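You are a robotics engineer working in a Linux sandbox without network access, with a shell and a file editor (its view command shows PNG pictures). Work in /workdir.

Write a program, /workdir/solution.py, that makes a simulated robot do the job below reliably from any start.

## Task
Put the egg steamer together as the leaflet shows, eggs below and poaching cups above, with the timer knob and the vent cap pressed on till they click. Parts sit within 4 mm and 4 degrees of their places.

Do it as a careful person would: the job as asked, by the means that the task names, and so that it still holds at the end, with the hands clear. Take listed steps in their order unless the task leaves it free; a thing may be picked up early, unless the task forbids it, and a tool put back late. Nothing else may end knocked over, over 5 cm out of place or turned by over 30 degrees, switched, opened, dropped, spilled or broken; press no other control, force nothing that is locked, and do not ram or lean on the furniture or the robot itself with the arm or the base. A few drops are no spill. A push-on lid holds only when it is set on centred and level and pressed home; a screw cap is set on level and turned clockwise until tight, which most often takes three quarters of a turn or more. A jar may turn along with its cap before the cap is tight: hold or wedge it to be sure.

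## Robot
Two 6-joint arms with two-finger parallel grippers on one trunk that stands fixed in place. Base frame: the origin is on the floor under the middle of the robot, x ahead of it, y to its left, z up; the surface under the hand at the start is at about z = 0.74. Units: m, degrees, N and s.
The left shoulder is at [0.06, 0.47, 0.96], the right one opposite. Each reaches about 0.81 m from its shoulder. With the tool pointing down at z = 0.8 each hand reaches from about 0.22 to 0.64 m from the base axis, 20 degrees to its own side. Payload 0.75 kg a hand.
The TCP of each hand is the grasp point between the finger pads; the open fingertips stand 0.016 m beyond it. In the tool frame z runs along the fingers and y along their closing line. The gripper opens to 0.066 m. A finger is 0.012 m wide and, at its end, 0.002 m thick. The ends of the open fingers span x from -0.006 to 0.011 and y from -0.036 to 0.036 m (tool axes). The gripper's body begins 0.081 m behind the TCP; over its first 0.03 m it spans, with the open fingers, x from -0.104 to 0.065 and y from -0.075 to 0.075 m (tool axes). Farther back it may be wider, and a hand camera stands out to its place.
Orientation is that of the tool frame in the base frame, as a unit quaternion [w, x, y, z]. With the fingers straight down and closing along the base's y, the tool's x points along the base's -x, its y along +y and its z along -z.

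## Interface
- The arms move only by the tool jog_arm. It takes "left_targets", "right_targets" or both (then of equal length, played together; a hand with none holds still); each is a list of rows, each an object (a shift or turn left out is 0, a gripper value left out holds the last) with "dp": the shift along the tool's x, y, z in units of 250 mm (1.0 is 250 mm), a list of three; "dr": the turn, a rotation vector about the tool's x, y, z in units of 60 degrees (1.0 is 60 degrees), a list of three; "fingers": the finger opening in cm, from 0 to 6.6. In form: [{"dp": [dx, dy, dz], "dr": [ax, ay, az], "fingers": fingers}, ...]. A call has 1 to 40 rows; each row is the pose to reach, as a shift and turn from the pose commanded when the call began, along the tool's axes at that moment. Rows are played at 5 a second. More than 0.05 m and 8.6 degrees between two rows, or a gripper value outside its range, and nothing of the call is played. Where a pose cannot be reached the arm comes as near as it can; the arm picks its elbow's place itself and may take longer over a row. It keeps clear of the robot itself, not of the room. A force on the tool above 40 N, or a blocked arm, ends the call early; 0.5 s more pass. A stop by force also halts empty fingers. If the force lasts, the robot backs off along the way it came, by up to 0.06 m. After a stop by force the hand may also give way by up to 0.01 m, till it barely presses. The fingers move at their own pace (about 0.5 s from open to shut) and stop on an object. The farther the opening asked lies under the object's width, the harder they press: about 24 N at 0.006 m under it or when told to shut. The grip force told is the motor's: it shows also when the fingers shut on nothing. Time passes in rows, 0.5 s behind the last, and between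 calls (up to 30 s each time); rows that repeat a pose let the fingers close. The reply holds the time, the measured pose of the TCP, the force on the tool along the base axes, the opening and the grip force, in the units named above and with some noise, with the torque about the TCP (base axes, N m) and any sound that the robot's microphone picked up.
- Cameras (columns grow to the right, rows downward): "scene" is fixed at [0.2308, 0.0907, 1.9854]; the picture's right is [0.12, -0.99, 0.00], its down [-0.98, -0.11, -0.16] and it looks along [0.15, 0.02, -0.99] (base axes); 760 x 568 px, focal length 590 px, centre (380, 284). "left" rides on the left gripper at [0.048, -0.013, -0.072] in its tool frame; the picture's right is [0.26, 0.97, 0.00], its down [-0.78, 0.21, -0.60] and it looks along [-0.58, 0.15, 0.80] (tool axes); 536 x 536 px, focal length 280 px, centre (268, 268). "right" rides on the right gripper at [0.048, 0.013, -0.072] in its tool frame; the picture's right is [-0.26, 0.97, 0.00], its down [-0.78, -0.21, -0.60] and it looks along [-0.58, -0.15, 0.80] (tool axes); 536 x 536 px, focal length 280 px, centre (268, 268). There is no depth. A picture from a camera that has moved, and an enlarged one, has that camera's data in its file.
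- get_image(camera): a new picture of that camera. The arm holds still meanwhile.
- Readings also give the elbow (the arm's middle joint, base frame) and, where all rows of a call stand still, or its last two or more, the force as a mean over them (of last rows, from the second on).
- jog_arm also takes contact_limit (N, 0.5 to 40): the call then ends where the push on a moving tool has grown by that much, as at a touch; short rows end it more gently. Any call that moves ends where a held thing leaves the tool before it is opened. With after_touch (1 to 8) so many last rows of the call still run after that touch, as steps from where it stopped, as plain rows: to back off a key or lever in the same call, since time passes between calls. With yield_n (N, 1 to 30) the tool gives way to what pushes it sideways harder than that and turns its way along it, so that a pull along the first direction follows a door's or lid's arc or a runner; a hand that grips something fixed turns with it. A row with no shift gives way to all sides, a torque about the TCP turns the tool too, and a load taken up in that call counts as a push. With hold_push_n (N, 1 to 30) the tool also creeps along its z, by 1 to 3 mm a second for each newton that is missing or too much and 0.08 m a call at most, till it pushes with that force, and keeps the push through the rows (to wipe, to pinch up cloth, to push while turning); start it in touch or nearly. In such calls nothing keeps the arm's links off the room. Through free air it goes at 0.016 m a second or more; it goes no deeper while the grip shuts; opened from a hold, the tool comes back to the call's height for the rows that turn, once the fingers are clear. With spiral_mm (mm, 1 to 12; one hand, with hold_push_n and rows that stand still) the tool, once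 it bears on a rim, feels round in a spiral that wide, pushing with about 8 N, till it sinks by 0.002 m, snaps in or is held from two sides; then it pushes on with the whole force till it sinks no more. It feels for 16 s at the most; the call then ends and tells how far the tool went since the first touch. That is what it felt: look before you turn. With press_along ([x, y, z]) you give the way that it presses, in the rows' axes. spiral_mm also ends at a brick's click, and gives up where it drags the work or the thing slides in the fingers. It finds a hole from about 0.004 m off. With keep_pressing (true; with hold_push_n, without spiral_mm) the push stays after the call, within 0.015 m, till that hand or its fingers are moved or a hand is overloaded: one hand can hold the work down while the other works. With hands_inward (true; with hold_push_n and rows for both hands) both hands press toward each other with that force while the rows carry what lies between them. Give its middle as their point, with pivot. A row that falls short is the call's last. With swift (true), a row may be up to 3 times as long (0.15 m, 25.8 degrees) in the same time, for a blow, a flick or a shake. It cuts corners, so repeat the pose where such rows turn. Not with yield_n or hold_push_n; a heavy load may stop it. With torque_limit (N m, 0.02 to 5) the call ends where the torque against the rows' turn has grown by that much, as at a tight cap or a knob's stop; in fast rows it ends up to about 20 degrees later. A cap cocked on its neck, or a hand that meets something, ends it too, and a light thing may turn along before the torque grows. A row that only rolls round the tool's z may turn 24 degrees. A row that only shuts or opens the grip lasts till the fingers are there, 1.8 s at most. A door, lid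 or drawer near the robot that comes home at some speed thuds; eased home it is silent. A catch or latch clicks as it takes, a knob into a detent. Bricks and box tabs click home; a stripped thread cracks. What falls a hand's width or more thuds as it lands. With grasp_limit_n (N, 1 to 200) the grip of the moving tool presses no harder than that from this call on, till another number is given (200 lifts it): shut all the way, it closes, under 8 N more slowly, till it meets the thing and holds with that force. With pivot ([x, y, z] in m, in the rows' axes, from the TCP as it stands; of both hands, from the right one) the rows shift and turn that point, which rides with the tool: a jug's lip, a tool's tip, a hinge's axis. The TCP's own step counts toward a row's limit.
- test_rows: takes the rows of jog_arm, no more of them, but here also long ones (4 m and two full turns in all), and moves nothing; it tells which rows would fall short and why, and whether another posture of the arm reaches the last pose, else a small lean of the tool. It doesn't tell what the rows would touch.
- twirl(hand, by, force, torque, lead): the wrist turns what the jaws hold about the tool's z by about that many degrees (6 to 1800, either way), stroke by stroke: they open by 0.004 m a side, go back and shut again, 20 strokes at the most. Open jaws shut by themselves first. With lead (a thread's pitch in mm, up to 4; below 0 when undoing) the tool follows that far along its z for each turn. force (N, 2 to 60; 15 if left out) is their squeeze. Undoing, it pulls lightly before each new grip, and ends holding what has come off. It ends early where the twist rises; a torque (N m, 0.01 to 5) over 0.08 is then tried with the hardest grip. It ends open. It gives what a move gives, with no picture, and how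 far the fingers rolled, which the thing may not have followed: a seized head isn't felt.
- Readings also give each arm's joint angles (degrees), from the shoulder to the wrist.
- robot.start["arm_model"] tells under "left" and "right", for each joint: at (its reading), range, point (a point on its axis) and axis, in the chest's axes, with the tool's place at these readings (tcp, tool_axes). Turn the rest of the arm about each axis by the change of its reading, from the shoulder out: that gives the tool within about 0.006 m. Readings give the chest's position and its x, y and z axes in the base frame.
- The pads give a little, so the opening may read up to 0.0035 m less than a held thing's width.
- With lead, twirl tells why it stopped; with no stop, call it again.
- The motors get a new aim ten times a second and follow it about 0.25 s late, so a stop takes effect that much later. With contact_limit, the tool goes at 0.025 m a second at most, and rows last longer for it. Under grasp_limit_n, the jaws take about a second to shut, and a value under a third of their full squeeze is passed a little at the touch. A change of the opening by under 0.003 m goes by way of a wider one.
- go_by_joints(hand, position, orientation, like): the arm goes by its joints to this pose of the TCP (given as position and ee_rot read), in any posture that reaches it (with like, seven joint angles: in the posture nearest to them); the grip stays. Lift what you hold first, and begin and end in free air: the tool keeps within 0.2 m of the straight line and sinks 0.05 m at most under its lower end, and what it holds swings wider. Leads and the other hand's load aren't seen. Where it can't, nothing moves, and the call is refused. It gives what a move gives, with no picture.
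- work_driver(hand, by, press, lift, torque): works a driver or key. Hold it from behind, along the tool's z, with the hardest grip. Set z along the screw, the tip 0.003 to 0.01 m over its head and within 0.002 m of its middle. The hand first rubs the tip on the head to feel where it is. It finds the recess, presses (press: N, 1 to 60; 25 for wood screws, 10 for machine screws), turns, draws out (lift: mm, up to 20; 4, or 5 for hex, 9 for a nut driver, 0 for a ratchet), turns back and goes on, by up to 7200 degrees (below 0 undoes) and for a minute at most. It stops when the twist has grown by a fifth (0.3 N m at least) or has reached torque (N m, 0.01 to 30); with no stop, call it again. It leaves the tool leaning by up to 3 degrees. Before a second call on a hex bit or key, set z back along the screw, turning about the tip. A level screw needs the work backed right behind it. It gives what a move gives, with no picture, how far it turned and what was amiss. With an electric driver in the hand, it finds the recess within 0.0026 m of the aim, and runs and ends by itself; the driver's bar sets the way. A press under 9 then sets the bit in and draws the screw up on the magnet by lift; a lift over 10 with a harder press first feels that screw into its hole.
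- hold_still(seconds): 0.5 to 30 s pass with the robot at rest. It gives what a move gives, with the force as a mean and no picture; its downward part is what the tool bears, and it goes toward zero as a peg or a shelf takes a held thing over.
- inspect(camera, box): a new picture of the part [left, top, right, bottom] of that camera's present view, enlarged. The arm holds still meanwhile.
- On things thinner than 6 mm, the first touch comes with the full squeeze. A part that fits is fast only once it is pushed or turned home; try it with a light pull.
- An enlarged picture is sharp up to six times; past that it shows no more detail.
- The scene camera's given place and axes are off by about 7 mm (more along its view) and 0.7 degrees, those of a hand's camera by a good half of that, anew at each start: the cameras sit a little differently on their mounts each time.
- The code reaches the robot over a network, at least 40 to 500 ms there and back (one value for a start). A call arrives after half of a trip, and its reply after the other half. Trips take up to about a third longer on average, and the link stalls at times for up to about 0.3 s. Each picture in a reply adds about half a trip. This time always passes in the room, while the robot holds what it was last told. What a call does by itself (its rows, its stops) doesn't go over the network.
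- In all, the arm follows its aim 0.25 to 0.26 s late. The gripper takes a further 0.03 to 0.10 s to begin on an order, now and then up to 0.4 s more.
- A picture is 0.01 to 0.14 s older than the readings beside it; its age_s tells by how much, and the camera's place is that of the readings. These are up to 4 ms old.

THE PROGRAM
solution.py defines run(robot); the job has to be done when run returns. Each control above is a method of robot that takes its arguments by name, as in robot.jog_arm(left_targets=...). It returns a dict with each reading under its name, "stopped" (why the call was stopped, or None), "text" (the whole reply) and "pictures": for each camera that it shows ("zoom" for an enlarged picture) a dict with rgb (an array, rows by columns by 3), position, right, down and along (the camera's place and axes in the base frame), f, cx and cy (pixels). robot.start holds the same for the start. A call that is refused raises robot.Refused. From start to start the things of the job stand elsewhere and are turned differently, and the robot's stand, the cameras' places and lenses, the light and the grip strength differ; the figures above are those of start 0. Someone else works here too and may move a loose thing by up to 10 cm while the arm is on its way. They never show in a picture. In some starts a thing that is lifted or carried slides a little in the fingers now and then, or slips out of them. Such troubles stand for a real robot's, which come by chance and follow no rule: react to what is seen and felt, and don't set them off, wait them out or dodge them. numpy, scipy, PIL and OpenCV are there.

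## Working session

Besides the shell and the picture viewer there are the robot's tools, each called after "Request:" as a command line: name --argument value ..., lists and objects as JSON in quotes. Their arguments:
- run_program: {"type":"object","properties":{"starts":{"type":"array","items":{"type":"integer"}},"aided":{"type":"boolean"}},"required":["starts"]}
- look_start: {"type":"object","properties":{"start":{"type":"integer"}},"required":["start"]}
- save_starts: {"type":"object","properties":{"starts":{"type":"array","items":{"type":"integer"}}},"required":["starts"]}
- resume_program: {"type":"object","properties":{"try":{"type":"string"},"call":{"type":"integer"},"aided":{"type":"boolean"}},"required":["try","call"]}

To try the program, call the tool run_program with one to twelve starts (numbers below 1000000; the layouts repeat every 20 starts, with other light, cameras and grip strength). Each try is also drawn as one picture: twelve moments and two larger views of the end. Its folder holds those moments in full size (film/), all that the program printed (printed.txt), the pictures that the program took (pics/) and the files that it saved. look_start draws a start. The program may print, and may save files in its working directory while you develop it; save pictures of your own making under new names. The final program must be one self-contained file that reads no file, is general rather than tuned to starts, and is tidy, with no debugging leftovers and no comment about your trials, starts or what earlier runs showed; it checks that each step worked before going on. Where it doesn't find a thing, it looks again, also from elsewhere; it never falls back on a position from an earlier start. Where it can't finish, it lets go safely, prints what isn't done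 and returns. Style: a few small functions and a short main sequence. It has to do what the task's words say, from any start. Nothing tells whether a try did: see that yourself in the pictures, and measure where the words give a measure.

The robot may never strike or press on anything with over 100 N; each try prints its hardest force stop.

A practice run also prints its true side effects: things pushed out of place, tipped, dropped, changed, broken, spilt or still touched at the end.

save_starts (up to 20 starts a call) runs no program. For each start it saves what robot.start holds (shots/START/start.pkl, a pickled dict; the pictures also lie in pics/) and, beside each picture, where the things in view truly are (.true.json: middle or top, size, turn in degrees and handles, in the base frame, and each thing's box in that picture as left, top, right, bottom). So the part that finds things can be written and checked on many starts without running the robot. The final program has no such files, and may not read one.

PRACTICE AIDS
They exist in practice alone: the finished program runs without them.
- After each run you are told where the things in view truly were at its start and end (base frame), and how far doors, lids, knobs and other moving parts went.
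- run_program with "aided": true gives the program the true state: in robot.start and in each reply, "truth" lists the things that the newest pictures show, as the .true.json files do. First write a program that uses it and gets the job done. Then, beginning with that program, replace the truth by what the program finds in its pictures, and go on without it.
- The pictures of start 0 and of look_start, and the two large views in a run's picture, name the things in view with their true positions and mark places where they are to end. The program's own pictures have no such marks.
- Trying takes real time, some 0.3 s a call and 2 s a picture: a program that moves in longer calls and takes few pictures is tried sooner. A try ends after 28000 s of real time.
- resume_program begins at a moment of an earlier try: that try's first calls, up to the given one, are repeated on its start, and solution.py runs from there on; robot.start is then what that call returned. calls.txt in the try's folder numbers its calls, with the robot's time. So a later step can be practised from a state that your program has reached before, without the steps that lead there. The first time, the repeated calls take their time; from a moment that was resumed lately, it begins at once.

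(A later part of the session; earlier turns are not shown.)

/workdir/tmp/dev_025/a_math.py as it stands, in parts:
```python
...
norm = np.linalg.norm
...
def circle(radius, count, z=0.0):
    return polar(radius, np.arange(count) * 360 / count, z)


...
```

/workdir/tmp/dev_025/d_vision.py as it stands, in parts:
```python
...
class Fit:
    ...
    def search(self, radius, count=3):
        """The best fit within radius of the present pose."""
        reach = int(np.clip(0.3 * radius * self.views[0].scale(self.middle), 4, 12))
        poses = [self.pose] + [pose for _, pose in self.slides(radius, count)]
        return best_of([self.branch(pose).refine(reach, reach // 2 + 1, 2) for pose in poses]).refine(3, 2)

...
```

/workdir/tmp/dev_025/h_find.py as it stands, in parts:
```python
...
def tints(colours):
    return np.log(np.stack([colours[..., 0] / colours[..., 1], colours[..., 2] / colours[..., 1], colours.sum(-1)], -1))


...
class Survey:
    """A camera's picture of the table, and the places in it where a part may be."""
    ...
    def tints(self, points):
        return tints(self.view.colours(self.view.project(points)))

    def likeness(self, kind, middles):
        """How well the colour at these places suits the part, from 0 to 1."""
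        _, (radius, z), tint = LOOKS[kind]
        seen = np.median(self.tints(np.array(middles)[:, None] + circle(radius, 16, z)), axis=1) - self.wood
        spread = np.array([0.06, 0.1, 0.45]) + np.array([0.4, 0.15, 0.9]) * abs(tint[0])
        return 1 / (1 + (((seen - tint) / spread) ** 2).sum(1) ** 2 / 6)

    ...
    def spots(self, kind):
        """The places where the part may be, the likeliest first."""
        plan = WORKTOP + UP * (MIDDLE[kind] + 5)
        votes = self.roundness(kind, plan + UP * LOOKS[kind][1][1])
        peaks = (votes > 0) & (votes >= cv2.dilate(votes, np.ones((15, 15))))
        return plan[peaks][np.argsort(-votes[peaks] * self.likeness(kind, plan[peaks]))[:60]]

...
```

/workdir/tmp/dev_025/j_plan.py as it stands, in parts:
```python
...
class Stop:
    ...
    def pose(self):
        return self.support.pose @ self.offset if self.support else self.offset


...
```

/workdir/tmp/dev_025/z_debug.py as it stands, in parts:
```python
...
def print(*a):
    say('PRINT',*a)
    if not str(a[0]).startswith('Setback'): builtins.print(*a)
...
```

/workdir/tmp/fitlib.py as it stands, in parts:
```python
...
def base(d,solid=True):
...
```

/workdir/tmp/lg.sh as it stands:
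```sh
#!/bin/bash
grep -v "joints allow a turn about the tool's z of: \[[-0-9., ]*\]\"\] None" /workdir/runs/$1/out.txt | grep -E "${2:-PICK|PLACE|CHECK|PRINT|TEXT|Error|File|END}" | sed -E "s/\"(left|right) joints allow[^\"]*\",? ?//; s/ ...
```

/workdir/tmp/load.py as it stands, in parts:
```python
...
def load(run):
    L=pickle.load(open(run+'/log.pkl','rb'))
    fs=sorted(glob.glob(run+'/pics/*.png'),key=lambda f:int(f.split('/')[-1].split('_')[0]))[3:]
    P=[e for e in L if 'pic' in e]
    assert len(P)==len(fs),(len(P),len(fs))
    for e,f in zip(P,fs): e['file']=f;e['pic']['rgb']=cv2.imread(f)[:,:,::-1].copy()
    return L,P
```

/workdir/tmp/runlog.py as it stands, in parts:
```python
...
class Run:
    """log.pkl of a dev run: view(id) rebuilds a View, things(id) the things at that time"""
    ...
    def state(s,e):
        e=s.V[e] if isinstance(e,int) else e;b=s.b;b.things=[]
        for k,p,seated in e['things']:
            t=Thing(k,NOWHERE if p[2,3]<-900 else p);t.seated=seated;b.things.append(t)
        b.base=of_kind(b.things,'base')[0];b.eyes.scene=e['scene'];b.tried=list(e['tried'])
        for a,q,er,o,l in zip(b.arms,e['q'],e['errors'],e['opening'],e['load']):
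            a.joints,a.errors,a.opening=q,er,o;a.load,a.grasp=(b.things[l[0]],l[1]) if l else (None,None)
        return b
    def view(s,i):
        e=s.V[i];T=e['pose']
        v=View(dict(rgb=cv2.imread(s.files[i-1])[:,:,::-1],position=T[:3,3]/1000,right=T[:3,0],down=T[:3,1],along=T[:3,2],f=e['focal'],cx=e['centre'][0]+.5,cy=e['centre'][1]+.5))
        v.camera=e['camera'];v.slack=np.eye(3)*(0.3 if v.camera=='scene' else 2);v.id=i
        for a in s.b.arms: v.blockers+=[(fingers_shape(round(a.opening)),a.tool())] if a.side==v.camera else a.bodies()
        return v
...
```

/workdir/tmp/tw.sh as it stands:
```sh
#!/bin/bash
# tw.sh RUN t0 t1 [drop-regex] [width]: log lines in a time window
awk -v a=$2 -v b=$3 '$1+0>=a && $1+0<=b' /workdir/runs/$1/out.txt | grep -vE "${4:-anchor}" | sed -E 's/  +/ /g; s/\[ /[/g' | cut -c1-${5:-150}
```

```bash
cd /workdir; cat dev/h_find.py; tmp/tw.sh 025_start97 0 650 'anchor|misfit|refit' 90 | grep -v " 0\.[012][0-9] \[" | head -60; ls runs/025_start97/pics | head -20
```

```text
# ---------------------------------------------------------------- finding the parts

# How each part shows from above: the least and greatest radius of its outline, the circle (radius, height
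# over its middle) on which its colour is taken, and that colour against the wood as log R/G, log B/G, log sum.
LOOKS = {
    "base": ((86, 92), (87, 15), (-0.21, 0.23, 0.5)), "rack": ((73, 77), (25, -3), (-0.23, 0.32, -0.6)),
    "tier": ((88, 93), (74, 0), (-0.24, 0.26, 0.65)), "ring": ((80, 87), (84, 0), (-0.16, 0.23, -0.2)),
    "lid": ((82, 92), (62, -10), (-0.23, 0.3, 0.15)), "egg": ((20, 29), (14, 0), (0.13, -0.05, 0.05)),
    "cup": ((17, 27), (9, 0), (0.58, 0.24, -0.65)), "beaker": ((18, 32), (9, 15), (-0.55, 0.56, -0.5)),
    "cap": ((12, 17), (6, 0), (0.67, 0.23, -0.1)), "knob": ((15, 21), (9, 0), (-0.24, 0.35, -0.65)),
}
FURNITURE = {"leaflet": (1, 740), "tray": (1, 400), "board": (2, 490)}  # how many, and about how far ahead
LYING = {"egg": 95, "cup": 81, "beaker": 88, "cap": 90, "knob": 90}  # the tilt of a part on its side
LARGE = ("tier", "base", "rack", "lid", "ring")
WORKTOP = np.stack(np.meshgrid(np.arange(200.0, 800, 2), np.arange(-720.0, 720, 2), [TABLE], indexing="ij"), -1)[:, :, 0]


def of_kind(things, *kinds):
    return [thing for thing in things if thing.kind in kinds]


def tints(colours):
    return np.log(np.stack([colours[..., 0] / colours[..., 1], colours[..., 2] / colours[..., 1], colours.sum(-1)], -1))


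def attitudes(kind):
    """The ways in which a part may rest, as turns about its middle."""
    if kind in FURNITURE:
        return [rot_z(angle) for angle in range(-8, 9, 4)]
    leans = {"egg": (50, 95), "cup": (25, 81, 170), "beaker": (89,), "cap": (30, 90), "knob": (25, 90)}.get(kind, ())
    return ([rot_z(angle) for angle in range(0, SYMMETRY.get(kind, 1), 9 if kind == "base" else 18)]
            + [turn(polar(lean, angle)) for lean in leans for angle in range(0, 360, 60 if 60 < lean < 120 else 90)])


def resting(kind, spot, attitude, things):
    """The pose of a part let down over this spot until it meets the table or a board, if these are near."""
    pose = shift(spot[0], spot[1], TABLE) @ attitude
    if kind in (*FURNITURE, "base"):
        return pose
    pose = pose @ shift(0, 0, -MIDDLE[kind])
    pose[2, 3] += TABLE - apply(pose, SHAPES[kind].skin)[:, 2].min()
    poses = [shift(0, 0, z) @ pose for z in (0, BOARD, 12.5, 22)]
    pose = poses[np.argmax(gaps(poses, SHAPES[kind].skin, of_kind(things, *FURNITURE)).min(1) > -3)]
    above = spot[2] - apply(pose, UP * MIDDLE[kind])[2]
    return shift(0, 0, above * (above > 20)) @ pose


class Survey:
    """A camera's picture of the table, and the places in it where a part may be."""

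    def __init__(self, view):
        self.view = view
        samples = WORKTOP[50:250:4, 135:585:4]
        self.wood = np.median(self.tints(samples)[view.holds(view.project(samples))], axis=0)

    def tints(self, points):
        return tints(self.view.colours(self.view.project(points)))

    def likeness(self, kind, middles):
        """How well the colour at these places suits the part, from 0 to 1."""
        _, (radius, z), tint = LOOKS[kind]
        seen = np.median(self.tints(np.array(middles)[:, None] + circle(radius, 16, z)), axis=1) - self.wood
        spread = np.array([0.06, 0.1, 0.45]) + np.array([0.4, 0.15, 0.9]) * abs(tint[0])
        return 1 / (1 + (((seen - tint) / spread) ** 2).sum(1) ** 2 / 6)

    def roundness(self, kind, plan):
        """For each point of a level plan, how much of an outline of the part's size runs round it."""
        (least, greatest), _, _ = LOOKS[kind]
        picture = cv2.GaussianBlur(self.tints(plan) * np.float32([200, 100, 40]), (0, 0), 0.8)
        along_x, along_y = np.gradient(picture, axis=(0, 1))
        votes = np.zeros(plan.shape[:2], np.float32)
        for way in np.float32(circle(1, 24)[:12, :2]):
            slope = np.maximum(norm(way[0] * along_x + way[1] * along_y, axis=2)
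                               - norm(way[1] * along_x - way[0] * along_y, axis=2), 0)
            for side in (-1, 1):
                steps = {tuple(np.int32(np.round(side * way * r / 2))) for r in range(least, greatest + 1)}
                best = np.max([np.roll(slope, step, (0, 1)) for step in steps], axis=0)
                votes += np.log(0.1 + best ** 2 / (best ** 2 + 10)) / 24
        return np.exp(2 * cv2.GaussianBlur(votes, (0, 0), 1)) * self.view.holds(self.view.project(plan))

    def spots(self, kind):
        """The places where the part may be, the likeliest first."""
        plan = WORKTOP + UP * (MIDDLE[kind] + 5)
        votes = self.roundness(kind, plan + UP * LOOKS[kind][1][1])
        peaks = (votes > 0) & (votes >= cv2.dilate(votes, np.ones((15, 15))))
        return plan[peaks][np.argsort(-votes[peaks] * self.likeness(kind, plan[peaks]))[:60]]

    def candidates(self, kind, things):
        """The likeliest free spots on the table and then, for a small part, those on the large ones."""
        spots, large = self.spots(kind), of_kind(things, *LARGE)
        free = [spot for spot in spots if vacant(kind, spot, things)]
        yield from free[:2]
        if kind not in LARGE:
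            perches = [self.perch(kind, spot, large) for spot in spots[:12] if not vacant(kind, spot, large)]
            yield from [spot for spot in perches if vacant(kind, spot, without(things, *large))][:3]
        yield from free[2:4]

    def perch(self, kind, spot, things):
        """Where the line of sight to a spot comes down on these things."""
        points = spot + np.arange(260, -1, -3)[:, None] * unit(self.view.pose[:3, 3] - spot)
        clear = gaps([shift(point) for point in points], circle(12, 6, -0.8 * MIDDLE[kind]), things).min(1) > 1
        return points[-1 if clear.all() else clear.argmin()]


def vacant(kind, spot, things):
    """Whether a part's middle can be at this spot for the known things."""
    for thing in things:
        apart = norm((spot - thing.middle)[:2])
        if kind == thing.kind and apart < SHAPES[kind].radius:
            return False
        if kind in LOOKS and thing.kind in LOOKS and apart < 0.6 * LOOKS[kind][0][0] + LOOKS[thing.kind][0][0]:
            return False
    return True


def identify(kind, spot, views, things, guesses=()):
    """The best fit of a thing near a spot, whichever way it rests; guessed poses get the benefit of the doubt."""
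    def starts(spot):
        return [Fit(kind, resting(kind, spot, attitude, things), views, spread, things) for attitude in attitudes(kind)]

    def polished(fit):
        return fit.branch(fit.pose, rough=False).refine(20, 12, 6, 4, 2).shake((15, 0, 0), (0, 15, 0))

    spread = [30, 30, 0.1, 0.01, 0.01, 20] if kind in FURNITURE else [20, 20, 6, 20, 20, 20]
    fits = starts(spot)
    if kind in FURNITURE:
        return best_of([fit.search(75) for fit in fits])
    if kind in LARGE:
        middle = fits[0].branch(fits[0].pose, rough=True).search(28).middle
        fits = sorted((fit.refine(20, 12, 6) for fit in starts(middle)), key=lambda fit: fit.score)
        return best_of([fit.refine(10, 5, 3, 2) for fit in fits[-3:]]).shake((6, 0, 0), (0, 6, 0))
    fits = sorted((fit.branch(fit.pose, rough=True).refine(36, 20, 10) for fit in fits), key=lambda fit: fit.score)
    best = best_of(map(polished, fits[-3:]))
    if kind == "egg" or tilt(best.pose) > 60:
        best = best.shake((180, 0, 0)).shake((15, 0, 0), (0, 15, 0))
    guessed = [polished(Fit(kind, pose, views, spread, things)) for pose in guesses]
    return max([best] + guessed, key=lambda fit: fit.score * (1.03 if fit in guessed else 1)).refine(4, 2)


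 38.0 identify base [584.1 21.8 777.1] 0.73 [73.] [12] 
 122.1 calibrated left [0.1 -0. 0.2 1.2 -0.8 -0.8 -5. 17.9 0.8 0. -0. 0. -2.5 -1.6 -6.6 0.
 212.3 calibrated right [-0.6 0.4 0.4 3.9 0.7 1. 9.7 14.3 1. 0.2 -0.3 -0. -0. 6.3 6.6 -0.4
 212.3 identify base [581.8 2.8 789.5] 0.75 [75. 68. 80.] [39, 40, 41] 
 212.3 identify tier [391.7 -370. 766.1] 0.80 [79. 73. 91.] [42, 43, 44] 
 212.3 identify rack [377.9 391.9 769.1] 0.76 [78. 76. 74.] [45, 46, 47] 
 212.3 identify lid [618.5 -357.5 793.7] 0.51 [53. 50. 49.] [51, 52, 53] 
 212.3 identify beaker [345.4 -215.7 772.1] 0.38 [55. 49. 12.] [68, 69, 70] 
 212.3 identify cup [303.6 194.3 758.5] 0.48 [0. 46. 50.] [89, 90, 91] 
 212.3 identify cup [359.3 -69.4 756.5] 0.36 [52. 57. 9.] [92, 93, 94] 
 212.3 identify cup [622.6 208.7 744.6] 0.33 [0. 22. 40.] [116, 117, 118] 
 212.3 identify cup [357.3 -0.5 775.1] 0.31 [0. 5. 57.] [125, 126, 127] d030
 212.3 identify cap [463.5 201.9 751.3] 0.34 [0. 61. 7.] [128, 129, 130] d031
 212.3 identify cap [623.3 -212.1 746.5] 0.71 [74. 66. 72.] [131, 132, 133] 
 212.3 identify knob [448.9 -142.8 758. ] 0.70 [76. 66. 68.] [137, 138, 139] 
 212.3 identify egg [325. 388.3 765.9] 0.30 [34. 31. 14.] [149, 150, 151] d036
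 212.3 identify egg [325. 388.6 766.7] 0.30 [39. 28. 8.] [173, 174, 175] d044
 545.5 identify egg [375.7 85. 774.9] 0.63 [59. 71. 59.] [384, 385, 386] 
 545.5 identify egg [526.6 171.1 760.8] 0.66 [75. 66. 54.] [390, 391, 392] 
 545.5 identify egg [472.6 145. 767.4] 0.69 [67. 67. 73.] [396, 397, 398] 
 619.9 identify egg [337.6 -366.2 754.5] 0.47 [34. 59. 33.] [460, 461, 462] 
 619.9 identify egg [388.3 -419.4 758.2] 0.60 [83. 28. 17.] [469, 470, 471] 
 647.6 identify ring [613.5 321.9 780.5] 0.33 [38. 34. 29.] [473, 474, 475] 
 647.6 identify egg [374.9 85.1 774.3] 0.57 [0. 58. 55.] [479, 480, 481] 
 647.6 identify egg [526.8 171. 761.1] 0.60 [74. 57. 57.] [482, 483, 484] 
 647.6 identify egg [472.1 145.7 767.2] 0.71 [0. 70. 73.] [485, 486, 487] 
 647.6 identify egg [335.5 -364.6 754.7] 0.45 [38. 16. 61.] [488, 489, 490] 
 647.6 PICK knob right [449. -143. 758.] tilt 1 lean 2 call 565 cpu 383
000_left.json
000_left.png
000_right.json
000_right.png
000_scene.json
000_scene.png
009_scene.json
009_scene.png
010_zoom.json
010_zoom.png
011_zoom.json
011_zoom.png
012_zoom.json
012_zoom.png
013_zoom.json
013_zoom.png
018_left.json
018_left.png
019_zoom.json
019_zoom.png
```

```bash
cd /workdir; cat dev/c_parts.py
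```

```text
# ---------------------------------------------------------------- the kit and the hand

TABLE = 740.0
BOARD = 10.0
WELL, SPINDLE = (128, 34), (128, -30)
RACK_HOLES = polar(50, 18 + 72 * np.arange(5))[:, :2]
TIER_POCKETS = polar(50, 90 * np.arange(4))[:, :2]
HOLDER_HOLES = [(0, 66 * k) for k in range(-2, 3)]
EGG_SINK = (9.7, 4.3)  # into a hole of the holder: standing, lying
ARC = np.linspace(0, np.pi, 41)
EGG_PROFILE = np.c_[21.2 * np.sin(ARC) * (1 + 0.088 * np.cos(ARC)), 28.5 * (1 - np.cos(ARC))]


def frame_lines(xs, ys, z, cue):
    return ([line((x, ys[0], z), (x, ys[1], z), cue, (s, 0, 0)) for x, s in zip(xs, (-1, 1))]
            + [line((xs[0], y, z), (xs[1], y, z), cue, (0, s, 0)) for y, s in zip(ys, (-1, 1))])


def base_shape():
    bowl = Lathe([(0, 3), (91, 3), (91, 65), (86.3, 65), (86.3, 58), (77.7, 58), (77.7, 40.5), (0, 40.5)])
    edges = [rim(91, 65, LIGHTER), hole(86.3, 65, LIGHTER), hole(77.7, 58, ANY), rim(77.7, 40.5, ANY),
             rim(91, 3, ANY), flanks(91, 3, 65, ANY)]
    details = frame_lines((68, 162), (-62, 62), 34, LIGHTER)[1:] + frame_lines((68, 162), (-62, 62), 3, ANY)[1:]
    return Shape([bowl, box((80, 162), (-62, 62), (3, 34)), rod(2.7, 30, 44.2, SPINDLE)], edges,
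                 details + [hole(19.15, 34, LIGHTER, WELL)], [rod(19.15, 22, 40, WELL)])


def handle_edges(foot, head, top):
    return [flanks(5.8, foot, head, ANY), contour([(8.8, head), (8.8, top - 1.2), (7.6, top)], ANY, 60)]


def rack_shape():
    body = Lathe([(0, 12), (76, 12), (76, 16), (5.8, 16), (5.8, 48.8), (8.8, 48.8), (8.8, 61.7), (0, 61.7)])
    details = handle_edges(16, 48.8, 61.7) + [hole(16.8, z, ANY, at) for at in RACK_HOLES for z in (12.2, 16)]
    return Shape([body, *[rod(3, 0, 13, at[:2]) for at in polar(67, 54 + 72 * np.arange(5))]],
                 [contour([(76, 12.2), (76, 16)], ANY, 160)], details, [rod(16.8, -5, 25, at) for at in RACK_HOLES])


def tier_shape():
    body = Lathe([(0, 0), (80.7, 0), (80.7, 7), (91, 7), (91, 18), (86.2, 18), (86.2, 11), (78.5, 11),
                  (78.5, 17), (5.8, 17), (5.8, 42), (8.8, 42), (8.8, 56), (0, 56)])
    edges = [rim(91, 18, LIGHTER), hole(86.2, 18, LIGHTER), rim(78.5, 17, LIGHTER), rim(91, 7, ANY)]
    details = handle_edges(17, 42, 56) + [hole(21.3, 17, LIGHTER, at) for at in TIER_POCKETS]
    return Shape([body], edges, details, [rod(21.3, 11, 25, at) for at in TIER_POCKETS])


def ring_shape():
    edges = [rim(r, z, GREYER, (0, out)) for r in (82, 85) for z, out in ((0, -1), (60, 1))]
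    return Shape([Lathe([(82, 0), (85, 0), (85, 60), (82, 60)])], edges + [flanks(85, 0, 60, GREYER)], clear=True)


def lid_shape():
    def dome(radius, top):
        return [(radius, 0), *np.c_[radius * np.cos(ARC[:19]), 30.3 + (top - 30.3) * np.sin(ARC[:19])]]
    body = Lathe(dome(85, 68) + [(15.7, 67), (15.7, 85), (6.2, 85), (6.2, 93), (0, 93), (0, 64)] + dome(82, 64)[::-1])
    edges = [contour(dome(85, 68), GREYER, 200), rim(81.6, 0, GREYER, (0, -1)),
             contour([(15.7, 66.8), (15.7, 85)], ANY), contour([(6.2, 85), (6.2, 92), (5.2, 93)], ANY, 40)]
    return Shape([body], edges, hollows=[Lathe(dome(84, 67) + [(0, 67), (0, 0)])], clear=True)


def vessel_shape(foot, lip, height, cue):
    body = Lathe([(0, 0), (foot, 0), (lip, height), (lip - 1.5, height), (foot - 1.5, 2), (0, 2)])
    profile = [(foot - 1.4, 0), (foot + 0.1, 1.6), (lip, height - 0.7), (lip - 0.5, height)]
    return Shape([body], [contour(profile, cue, 130), hole(lip - 1.5, height - 0.2, LIGHTER)],
                 hollows=[Lathe([(0, 0), *profile, (0, height)])])


def button_shape(radius, height, cue):
    profile = [(radius, 0), (radius, height - 1.2), (radius - 1.2, height)]
    return Shape([Lathe([(0, 0), *profile, (0, height)])], [contour(profile, cue)], [rim(radius - 0.4, height - 0.4, ANY)])


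def tray_shape():
    edges = frame_lines((-31, 31), (-165, 165), 22, ANY) + frame_lines((-100, 31), (-272.5, 165.5), BOARD, ANY)
    return Shape([box((-31, 31), (-165, 165), (-22, 22)), box((-100, 31), (-272.5, 165.5), (-22, BOARD))],
                 edges + [hole(16.8, 22, LIGHTER, at) for at in HOLDER_HOLES],
                 cuts=[rod(16.8, BOARD, 30, at) for at in HOLDER_HOLES])


def leaflet_shape():
    sides = [line((0, y, 4.5), (110, y, 195), GREYER, (0, y, 0)) for y in (-210, 210)]
    return Shape([Block([(0, -3, 150, -210, 210), (262, 148, 152, -210, 210)], 200)],
                 [line((0, -210, 4.5), (0, 210, 4.5), GREYER, (-1, 0, 0)), *sides], clear=True)


SHAPES = {
    "base": base_shape(), "rack": rack_shape(), "tier": tier_shape(), "ring": ring_shape(), "lid": lid_shape(),
    "beaker": vessel_shape(17.8, 20, 60, BLUER), "cup": vessel_shape(19.4, 23.9, 30, REDDER),
    "knob": button_shape(17.9, 20.2, ANY), "cap": button_shape(14, 16, REDDER),
    "egg": Shape([Lathe(EGG_PROFILE)], [contour(EGG_PROFILE, ANY)]), "tray": tray_shape(),
    "board": Shape([box((-194, 194), (-99, 99), (-22, BOARD))], frame_lines((-194, 194), (-99, 99), BOARD, LIGHTER)),
    "leaflet": leaflet_shape(),
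    "trunk": Shape([box((-100, 190), (-600, 600), (600, 840), 600)], clear=True),
    "clutter": Shape([box((200, 720), (-620, 620), (TABLE, TABLE + 105), 600)], clear=True),
}
MIDDLE = {"base": 50, "rack": 20, "tier": 17, "ring": 30, "lid": 45, "beaker": 30, "cup": 15, "knob": 10,
          "cap": 8, "egg": 28, "tray": 15, "board": 10, "leaflet": 5, "trunk": 0, "clutter": 0}
PUSH_ON = ("knob", "cap")
SYMMETRY = {"base": 360, "rack": 72, "tier": 90, "tray": 360, "board": 180, "leaflet": 360}  # all others are round

FINGER_TIP = 15.5
FINGER_SLANT = 0.085
FINGER_SECTIONS = ((FINGER_TIP, -2.3, 8.2, 2), (-40, -22.5, 20, 24), (-54, -28, 28, 26.5), (-73, -21, 21, 26.5))
HAND_BOXES = (((-26, 26), (-78, 78), (-105, -71)), ((26, 67), (-26, 26), (-93, -68)),
              ((-114, -60), (-24, 24), (-140, -88)))
WRIST_BOXES = (((-60, 22), (-20, 20), (-140, -100)), ((-44, 44), (-37, 37), (-245, -138)))
LINK_SHAPE = Shape([box((-32, 32), (-38, 38), (-30, 330), 40)])


@functools.cache
def fingers_shape(opening):
    return Shape([Block([(z, x0, x1, side * (opening / 2 + FINGER_SLANT * (FINGER_TIP - z)), side * (opening / 2 + back))
                         for z, x0, x1, back in FINGER_SECTIONS], 7) for side in (-1, 1)])


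@functools.cache
def hand_shape(opening):
    return Shape(fingers_shape(opening).solids + [box(*spans, 10.5) for spans in HAND_BOXES]
                 + [box(*spans, 19) for spans in WRIST_BOXES])
```

```bash
cd /workdir/tmp; cat > s97.py <<'EOF'
from runlog import *
R=Run('025_start97')
ids=[i for i,e in R.V.items() if e['camera']=='scene' and e['focal']<700]
print(ids)
for i in ids[:4]:
    b=R.state(i);v=R.view(i);S=Survey(v)
    print(i,R.files[i-1],'wood',S.wood.round(2).tolist(),'base',b.base.pose[:3,3])
    off=b.base.pose[:3,3]-[580,-19.5,740]
    eggs=np.array([[472,122,767],[375,63,774],[532,-260,761],[463,-264,764],[527,148,760]])+off
    if i>ids[0]:
        sp=S.spots('egg');print([int(norm((sp-e)[:,:2],axis=1).argmin()) for e in eggs],[round(norm((sp-e)[:,:2],axis=1).min()) for e in eggs]);print(sp[:8].round().tolist())
        print((100*S.likeness('egg',eggs)).round(),(100*S.likeness('egg',sp[:8])).round())
        print((100*(np.median(S.tints(eggs[:,None]+circle(14,16,0)),axis=1)-S.wood)).round().tolist())
EOF
python3 s97.py
```

```text
[]
```

View /workdir/runs/025_start97/pics/009_scene.png

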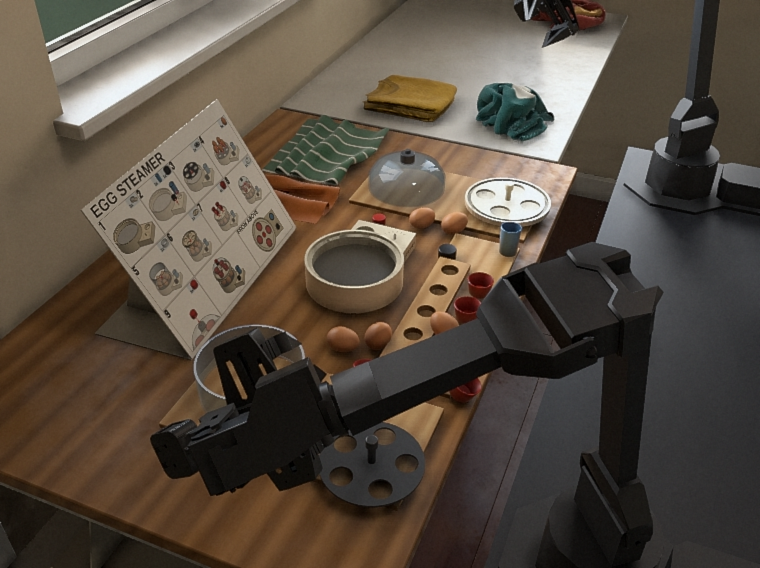

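```bash
cd /workdir; python3 - <<'EOF'
import glob,json,re
import numpy as np
seen={}
for f in glob.glob('runs/*/pics/000_scene.json')+glob.glob('shots/*/pics/000_scene.json'):
    n=int(re.search(r'(?:start|shots/)(\d+)',f).group(1));seen[n]=json.load(open(f))
for n in sorted(seen):
    j=seen[n];print(n,np.round(j['position'],2).tolist(),'off-vertical %.0f'%np.degrees(np.arccos(-j['along'][2])),'f',round(j['f']),end=' | ' if n%2==0 else '\n')
EOF
```

```text
0 [0.23, 0.09, 1.99] off-vertical 9 f 590 | 1 [0.32, 0.46, 1.85] off-vertical 18 f 506
2 [0.11, 0.18, 1.92] off-vertical 17 f 751 | 3 [0.27, -0.21, 1.84] off-vertical 21 f 626
4 [0.23, -0.16, 1.9] off-vertical 15 f 649 | 5 [-0.06, -0.02, 2.16] off-vertical 21 f 780
6 [0.26, -0.05, 1.9] off-vertical 9 f 550 | 7 [0.22, 0.26, 1.94] off-vertical 18 f 534
8 [0.18, 0.12, 1.9] off-vertical 12 f 657 | 9 [0.33, -0.33, 1.89] off-vertical 17 f 584
10 [0.21, -0.05, 1.88] off-vertical 10 f 570 | 11 [0.04, 0.29, 2.26] off-vertical 20 f 780
12 [0.27, 0.03, 1.93] off-vertical 12 f 591 | 13 [0.15, 0.33, 1.86] off-vertical 17 f 582
14 [0.22, -0.05, 1.92] off-vertical 12 f 611 | 15 [0.26, 0.0, 1.92] off-vertical 10 f 690
16 [0.14, -0.09, 1.86] off-vertical 19 f 634 | 17 [0.15, -0.02, 2.23] off-vertical 11 f 780
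18 [0.27, -0.15, 1.88] off-vertical 16 f 623 | 19 [0.03, -0.19, 1.85] off-vertical 23 f 681
20 [0.18, -0.26, 1.92] off-vertical 23 f 635 | 21 [0.04, 0.02, 2.22] off-vertical 18 f 780
22 [0.21, -0.0, 1.96] off-vertical 9 f 632 | 23 [0.29, -0.0, 1.9] off-vertical 10 f 547
24 [-0.06, 0.18, 2.17] off-vertical 22 f 780 | 25 [0.25, -0.02, 1.88] off-vertical 12 f 563
26 [0.14, 0.01, 2.23] off-vertical 12 f 757 | 27 [0.19, 0.21, 1.95] off-vertical 18 f 593
28 [0.1, 0.11, 1.88] off-vertical 16 f 643 | 29 [0.29, -0.07, 1.92] off-vertical 7 f 634
30 [0.07, -0.25, 2.18] off-vertical 19 f 780 | 31 [0.18, 0.17, 1.96] off-vertical 14 f 614
32 [-0.04, 0.36, 2.2] off-vertical 21 f 780 | 33 [0.15, 0.34, 2.23] off-vertical 13 f 756
34 [0.24, 0.02, 1.93] off-vertical 9 f 674 | 35 [0.05, 0.08, 1.86] off-vertical 23 f 710
36 [0.24, 0.14, 1.88] off-vertical 12 f 570 | 37 [0.23, -0.04, 1.89] off-vertical 11 f 639
38 [0.24, -0.08, 1.89] off-vertical 15 f 624 | 39 [0.08, -0.21, 1.86] off-vertical 21 f 660
41 [-0.05, 0.28, 2.17] off-vertical 20 f 780
42 [0.19, 0.24, 1.93] off-vertical 15 f 576 | 43 [0.17, 0.05, 1.88] off-vertical 14 f 584
46 [0.16, -0.16, 1.89] off-vertical 13 f 638 | 50 [0.08, 0.21, 2.19] off-vertical 15 f 780 | 51 [0.22, -0.08, 1.98] off-vertical 13 f 587
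52 [0.25, 0.28, 1.93] off-vertical 12 f 614 | 53 [0.18, 0.32, 1.87] off-vertical 15 f 571
55 [0.16, 0.15, 1.88] off-vertical 18 f 552
56 [0.23, -0.17, 1.87] off-vertical 18 f 615 | 57 [0.29, -0.04, 1.9] off-vertical 8 f 630
59 [0.08, 0.39, 1.73] off-vertical 33 f 770
60 [-0.01, -0.2, 2.26] off-vertical 21 f 780 | 61 [0.12, 0.19, 1.87] off-vertical 15 f 651
64 [0.27, 0.05, 1.91] off-vertical 8 f 599 | 65 [0.11, -0.14, 1.83] off-vertical 23 f 618
67 [0.05, 0.05, 2.3] off-vertical 15 f 780
68 [-0.07, 0.21, 2.18] off-vertical 21 f 780 | 69 [0.29, 0.08, 1.91] off-vertical 11 f 553
70 [0.16, -0.19, 1.85] off-vertical 19 f 608 | 73 [0.13, 0.33, 1.86] off-vertical 17 f 589
74 [0.22, -0.18, 1.9] off-vertical 15 f 600 | 76 [0.25, -0.05, 1.89] off-vertical 11 f 604 | 78 [0.04, 0.14, 1.85] off-vertical 20 f 644 | 80 [0.03, 0.11, 1.93] off-vertical 19 f 692 | 82 [0.07, 0.46, 2.22] off-vertical 21 f 698 | 83 [0.14, 0.07, 1.87] off-vertical 15 f 603
86 [0.19, -0.12, 1.89] off-vertical 11 f 608 | 91 [-0.04, 0.07, 2.27] off-vertical 18 f 780
92 [0.03, 0.21, 1.87] off-vertical 21 f 695 | 93 [0.06, 0.07, 2.22] off-vertical 16 f 780
94 [0.25, -0.27, 1.88] off-vertical 19 f 633 | 95 [0.04, 0.29, 2.18] off-vertical 24 f 780
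97 [0.1, 1.05, 1.65] off-vertical 51 f 780
98 [-0.04, -0.18, 2.16] off-vertical 24 f 780 | 99 [0.14, -0.07, 1.89] off-vertical 14 f 660
```

```bash
cd /workdir; ls runs/025_start86 | grep -v "^d[0-9]"; tmp/lg.sh 025_start86 'PICK|PLACE|PRINT|CHECK|SLIDE|STEP' 100 | sed 's/ call.*//' | head -130
```

```text
calls.txt
film
film.png
log.pkl
out.txt
pics
printed.txt
solution.py
 191.9 PICK knob right [478. -414. 761.] tilt 1 lean 1
 308.6 PLACE knob seat [506. -124. 774.] tilt 0 lean 0
 341.0 CHECK knob True [1.2]
 366.5 CHECK knob True [0.8]
 366.5 STEP knob pics 140
 366.5 PICK beaker right [332. -247. 781.] tilt 0 lean 0
 388.7 PRINT Setback: the fingers missed the beaker
 398.3 PICK beaker right [368. -207. 781.] tilt 0 lean 0
 425.1 PLACE beaker seat [511. -187. 762.] tilt 0 lean 0
 452.4 CHECK beaker True [0.8]
 452.4 STEP beaker pics 160
 452.4 PICK rack left [410. 246. 770.] tilt 0 lean 0
 470.6 PLACE rack rest [406. 138. 750.] tilt 0 lean 0
 494.3 PICK rack right [405. 138. 770.] tilt 0 lean 40
 515.3 PLACE rack seat [636. -143. 780.] tilt 0 lean 40
 547.7 CHECK rack True [0.4]
 547.7 STEP rack rack [0.1 0.2] -0.4 pics 183
 547.7 PICK egg right [417. -148. 781.] tilt 0 lean 48
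 581.0 PLACE egg seat [685. -155. 786.] tilt 0 lean 48
 636.1 CHECK egg False [15.7]
 636.1 PICK egg right [684. -156. 814.] tilt 10 lean 57
 671.9 PLACE egg seat [685. -155. 786.] tilt 0 lean 51
 712.1 CHECK egg False [20.2]
 712.1 PICK egg right [683. -154. 814.] tilt 13 lean 53
 743.9 PLACE egg seat [685. -153. 786.] tilt 0 lean 42
 784.9 CHECK egg False [4.5]
 784.9 PICK egg right [684. -152. 814.] tilt 3 lean 45
 816.1 PLACE egg seat [685. -152. 787.] tilt 0 lean 42
 851.4 CHECK egg True [3.3]
 851.4 PICK egg right [578. -333. 761.] tilt 104 lean 8
 897.8 PLACE egg rest [438. -234. 781.] tilt 95 lean 1
 930.4 CHECK egg True [2.8]
 930.4 PICK egg right [418. -214. 779.] tilt 96 lean 48
 983.8 PRINT Setback: stopped in row 6 (right hand): the held thing left the tool; the commanded pos
 998.1 CHECK egg False [4.]
 998.1 PICK egg right [683. -153. 815.] tilt 2 lean 50
1034.6 PLACE egg seat [684. -154. 786.] tilt 0 lean 48
1073.4 CHECK egg False [5.8]
1073.4 PICK egg right [683. -152. 814.] tilt 4 lean 51
1108.9 PLACE egg seat [684. -152. 786.] tilt 0 lean 48
1156.0 CHECK egg False [12.4]
1156.0 PICK egg right [683. -152. 814.] tilt 8 lean 55
1189.1 PLACE egg seat [684. -152. 786.] tilt 0 lean 48
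1225.2 PRINT Setback: the egg does not line up
1230.7 PLACE egg seat [685. -151. 786.] tilt 0 lean 50
1281.2 CHECK egg False [13.9]
1281.2 PICK egg right [684. -151. 814.] tilt 9 lean 43
1323.7 PLACE egg rest [418. -82. 752.] tilt 0 lean 36
1354.6 PICK egg right [418. -82. 780.] tilt 2 lean 40
1387.8 PLACE egg seat [685. -151. 786.] tilt 0 lean 42
1437.4 CHECK egg False [6.3]
1437.4 PICK egg right [685. -151. 815.] tilt 4 lean 42
1474.5 PLACE egg rest [417. 50. 752.] tilt 0 lean 39
1479.0 PRINT Setback: stopped in row 11 (right hand): the held thing left the tool; the commanded po
1489.5 PICK egg right [684. -152. 812.] tilt 80 lean 41
1532.1 PLACE egg seat [686. -151. 787.] tilt 0 lean 39
1597.0 CHECK egg False [4.9]
1597.0 PICK egg right [686. -151. 815.] tilt 3 lean 39
1636.2 PLACE egg rest [417. 50. 752.] tilt 0 lean 36
1670.8 PICK egg right [418. 50. 780.] tilt 1 lean 39
1713.7 PLACE egg seat [687. -152. 786.] tilt 0 lean 39
1753.7 CHECK egg True [2.4]
1753.7 PICK egg right [419. -216. 779.] tilt 101 lean 47
1804.9 PRINT Setback: stopped in row 6 (right hand): the held thing left the tool; the commanded pos
1819.2 CHECK egg True [2.4]
1819.2 PICK egg right [366. -316. 771.] tilt 106 lean 16
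1871.6 PLACE egg rest [445. -16. 781.] tilt 95 lean 5
1907.4 CHECK egg True [2.1]
1907.4 PICK egg right [419. -16. 778.] tilt 94 lean 49
1963.9 PRINT Setback: stopped in row 6 (right hand): the held thing left the tool; the commanded pos
1980.2 CHECK egg True [1.9]
1980.2 PICK egg right [421. -215. 780.] tilt 107 lean 59
2032.7 PLACE egg rest [418. -214. 752.] tilt 0 lean 48
2067.1 CHECK egg True [1.7]
2067.1 PICK egg right [419. -213. 781.] tilt 1 lean 39
2119.7 PRINT Setback: stopped in row 6 (right hand): the held thing left the tool; the commanded pos
2131.4 CHECK egg True [2.1]
2131.4 PICK egg right [418. -215. 780.] tilt 14 lean 27
2183.8 PRINT Setback: stopped in row 6 (right hand): the held thing left the tool; the commanded pos
2195.4 CHECK egg True [2.2]
2195.4 PICK egg right [417. -216. 780.] tilt 27 lean 15
2246.4 PLACE egg seat [660. -99. 786.] tilt 0 lean 39
2254.2 PRINT Setback: a pose is out of reach
2260.0 PLACE egg rest [418. -148. 752.] tilt 0 lean 32
2293.6 CHECK egg True [2.]
2293.6 PICK egg right [419. -145. 780.] tilt 8 lean 32
2346.8 PLACE egg seat [660. -99. 786.] tilt 0 lean 39
2374.4 PRINT Setback: a pose is out of reach
2384.7 CHECK egg True [2.7 0.6]
2384.7 PICK egg right [422. -15. 779.] tilt 106 lean 49
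2416.6 PLACE egg seat [645. -193. 787.] tilt 0 lean 57
2452.5 CHECK egg True [1.7 1.1 1.5]
2452.5 PICK egg right [482. -289. 761.] tilt 106 lean 8
2483.2 PLACE egg rest [418. -242. 781.] tilt 95 lean 4
2513.2 CHECK egg True [1.9 0.9 1.2]
2513.2 PICK egg right [419. -213. 778.] tilt 96 lean 42
2542.7 PLACE egg seat [601. -109. 786.] tilt 0 lean 54
2595.4 PRINT Setback: the egg does not come to sit right
2599.0 CHECK egg False [2. 0.8 3.8 1.2]
2599.0 PICK egg right [601. -108. 814.] tilt 2 lean 32
2658.1 PLACE egg seat [602. -108. 786.] tilt 0 lean 30
2683.8 CHECK egg True [2.4 1.1 2.2 1.5]
2683.8 PICK egg left [678. 50. 768.] tilt 1 lean 57
2716.5 PLACE egg rest [417. 50. 752.] tilt 0 lean 57
2753.7 CHECK egg True [2.5 1. 2. 1.5]
2753.7 PICK egg right [419. 51. 780.] tilt 2 lean 20
2782.3 PLACE egg seat [592. -167. 786.] tilt 0 lean 17
2823.4 CHECK egg True [1.7 2.7 1. 1.7 1.7]
2823.4 SLIDE rack [0.3 -0.4 0. ] 5.0 by [-0.3 0.4]
2855.5 CHECK egg False [3. 4.1 4.7 2.2 1.4]
2855.5 PICK egg right [661. -100. 814.] tilt 3 lean 38
2893.8 PLACE egg seat [662. -101. 786.] tilt 0 lean 39
2925.4 CHECK egg True [3.3 1.2 2.3 2.4]
2925.4 PICK egg right [590. -164. 814.] tilt 2 lean 14
2947.8 PLACE egg seat [589. -163. 786.] tilt 0 lean 15
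2987.2 CHECK egg False [3.2 5.5 1.3 2.4 2.1]
2987.2 PICK egg right [589. -164. 814.] tilt 3 lean 14
3020.4 PLACE egg seat [589. -163. 786.] tilt 0 lean 12
3082.0 CHECK egg False [4.5 3.5 1. 2.1 2.1]
3082.0 PICK egg right [684. -154. 815.] tilt 2 lean 37
3112.1 PLACE egg seat [684. -154. 787.] tilt 0 lean 36
3149.9 CHECK egg False [12.8 4.7 4. 2. 3. ]
3149.9 PICK egg right [683. -154. 814.] tilt 8 lean 38
3207.2 PLACE egg rest [417. 50. 752.] tilt 0 lean 30
3239.4 CHECK egg True [3.5 2.4 2.8]
3239.4 PICK egg right [589. -164. 814.] tilt 3 lean 39
3275.9 PLACE egg seat [684. -154. 786.] tilt 0 lean 39
3312.3 CHECK egg False [4.6 4.4 0.9 3.6]
3312.3 PICK egg right [682. -154. 815.] tilt 3 lean 42
3360.8 PLACE egg seat [683. -154. 787.] tilt 0 lean 39
```

```bash
cd /workdir; for n in 80 82 83 91 92 93 94 95 98 99; do echo "== $n"; tmp/lg.sh 025_start$n 'PRINT Set|CHECK.*False|SLIDE|STEP cap|STEP egg|Error' 110; tmp/lg.sh 025_start$n 'CHECK egg' | tail -1; done
```

```text
== 80
 436.5 PRINT Setback: the beaker is not where it was
 962.7 CHECK egg False [5.1 2. 3.1 1.9]
1044.1 PRINT Setback: stopped in row 10 (right hand): the held thing left the tool; the commanded pose is now 
1086.0 PRINT Setback: stopped in row 6 (right hand): the held thing left the tool; the commanded pose is now t
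1215.8 STEP egg rack [1.1 -0.1] -0.4 pics 304
1836.9 PRINT Setback: a pose is out of reach
1871.5 STEP cap tier [0.5 1. ] -0.2 rack [1.1 -0.1] -0.4 lid [0.7 0.1] 0.0 ring [0.1 1.1] -0.0 pics 450
1215.8 CHECK egg True [2. 2.3 3.2 1.9 1.7]
== 82
 483.8 PRINT Setback: the hand does not settle
 857.4 PRINT Setback: stopped in row 7 (left hand): the held thing left the tool; the commanded pose is now th
 943.8 CHECK egg False [9.7 1. 1.9]
1021.4 PRINT Setback: a pose is out of reach
1123.4 CHECK egg False [3.5 0.9 12.6 2.2]
1202.5 CHECK egg False [5.6 1.2 2. 2. ]
1443.4 STEP egg rack [0.3 2. ] 0.9 pics 315
1966.7 PRINT Setback: the arm did not get where it was sent
2031.2 PRINT Setback: the fingers missed the cap
2154.1 STEP cap tier [-0. 1.1] -0.3 rack [0.3 2. ] 0.9 lid [-0.3 1.2] -0.0 ring [-0.1 1.9] -0.0 pics 442
1443.4 CHECK egg True [2.1 1.7 1.4 2.8 2.4]
== 83
 916.7 CHECK egg False [0.9 1.5 17.2 2.7 2.2]
 994.2 STEP egg rack [1.5 -0.9] -0.0 pics 229
1647.3 STEP cap tier [1.3 1.7] 0.1 rack [1.5 -0.9] -0.0 lid [0. 1.4] 0.0 ring [-0. 1.5] -0.0 pics 360
 994.2 CHECK egg True [1.2 1. 2.3 2.8 2.3]
== 91
 633.8 CHECK egg False [12.8]
 724.4 CHECK egg False [19.4]
1384.7 STEP egg rack [-1.5 -1.1] 1.0 pics 306
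2010.6 STEP cap tier [-0.7 0.1] -0.1 rack [-1.5 -1.1] 1.0 lid [-1.4 0.9] 0.0 ring [0.8 -0.4] 0.0 pics 413
1384.7 CHECK egg True [1.8 1.1 0.3 1.2 2.5]
== 92
 955.4 STEP egg rack [1.6 -0.5] -0.6 pics 261
1202.8 PRINT Setback: the hand does not settle
1417.3 PRINT Setback: the cup is not where it was
1489.2 SLIDE tier [-2.6 1.8 0. ] -1.6 by [2.5 -1.8] call 794
1646.6 SLIDE lid [-1.4 3.2 0. ] -0.0 by [2.5 -4.6] call 883
1843.5 PRINT Setback: a pose is out of reach
1884.5 STEP cap tier [-1.6 1.5] 0.9 rack [1.6 -0.5] -0.6 lid [-2. -0.4] -0.0 ring [0.1 0.1] 0.0 pics 462
 955.4 CHECK egg True [1.2 2.2 0.6 1.2 0.4]
== 93
 533.5 CHECK egg False [3.3]
 737.2 CHECK egg False [2.9 1.6 1.2]
 924.0 CHECK egg False [3.4 2.4 4.7 2.7 0.8]
 988.5 CHECK egg False [3.4 2.4 3.4 1.6 1. ]
1054.0 STEP egg rack [-1. 1.7] -0.0 pics 272
1323.9 PRINT Setback: the cup is not where it was
1717.3 STEP cap tier [-0.5 0.7] -0.6 rack [-1. 1.7] -0.0 lid [-1.2 0.3] 0.0 ring [-0.7 -1.3] 0.0 pics 430
1054.0 CHECK egg True [3.6 1.8 3.5 1.8 1.1]
== 94
 762.7 CHECK egg False [5.7]
1046.8 CHECK egg False [3.9 2.2 2.3]
1121.1 CHECK egg False [4.1 1.2 1.8]
1358.7 CHECK egg False [2.8 1.5 1.3 1. 4.1]
1440.4 STEP egg rack [-1.7 0.9] -0.0 pics 291
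2111.1 STEP cap tier [-0. 0.4] -0.3 rack [-1.7 0.9] -0.0 lid [0.4 0.8] -0.0 ring [-0.8 0.2] -0.0 pics 415
1440.4 CHECK egg True [2.6 1.7 1.1 0.9 0.9]
== 95
 229.6 PRINT Setback: the egg is not where it was
 896.7 CHECK egg False [1.4 1.3 3.4]
1159.3 STEP egg rack [1.2 1.1] -0.1 pics 301
1699.1 STEP cap tier [-0.4 -0.2] -0.4 rack [1.1 1.1] -0.1 lid [-1. 0.5] 0.0 ring [-0.3 0.5] -0.0 pics 428
1159.3 CHECK egg True [0.7 3.1 1.2 2. 2.2]
== 98
 978.5 STEP egg rack [0.4 -0. ] -0.6 pics 228
1287.7 PRINT Setback: a pose is out of reach
1399.8 PRINT Setback: a pose is out of reach
1579.5 STEP cap tier [0.3 -0.5] -0.2 rack [0.4 -0. ] -0.6 lid [-1.2 0. ] -0.0 ring [0.5 -0.9] -0.0 pics 346
 978.5 CHECK egg True [0.8 2.4 1.2 2.1 1.9]
== 99
 664.2 CHECK egg False [4.3]
 906.5 CHECK egg False [1.4 4.6 1. ]
 996.5 PRINT Setback: a pose is out of reach
1007.0 CHECK egg False [6.6 3.4 9.4]
1078.5 PRINT Setback: a pose is out of reach
1572.3 CHECK egg False [0.6 1.5 3.3 1. 1.9]
1647.2 STEP egg rack [-2. 0.3] 0.2 pics 363
1967.3 PRINT Setback: a pose is out of reach
2249.4 STEP cap tier [-0. 0.1] 0.2 rack [-1.9 0.3] 0.2 lid [-1.4 1.1] 0.0 ring [-0.9 -0.7] -0.0 pics 481
1647.2 CHECK egg True [0.7 1. 1.9 1.1 2. ]
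```

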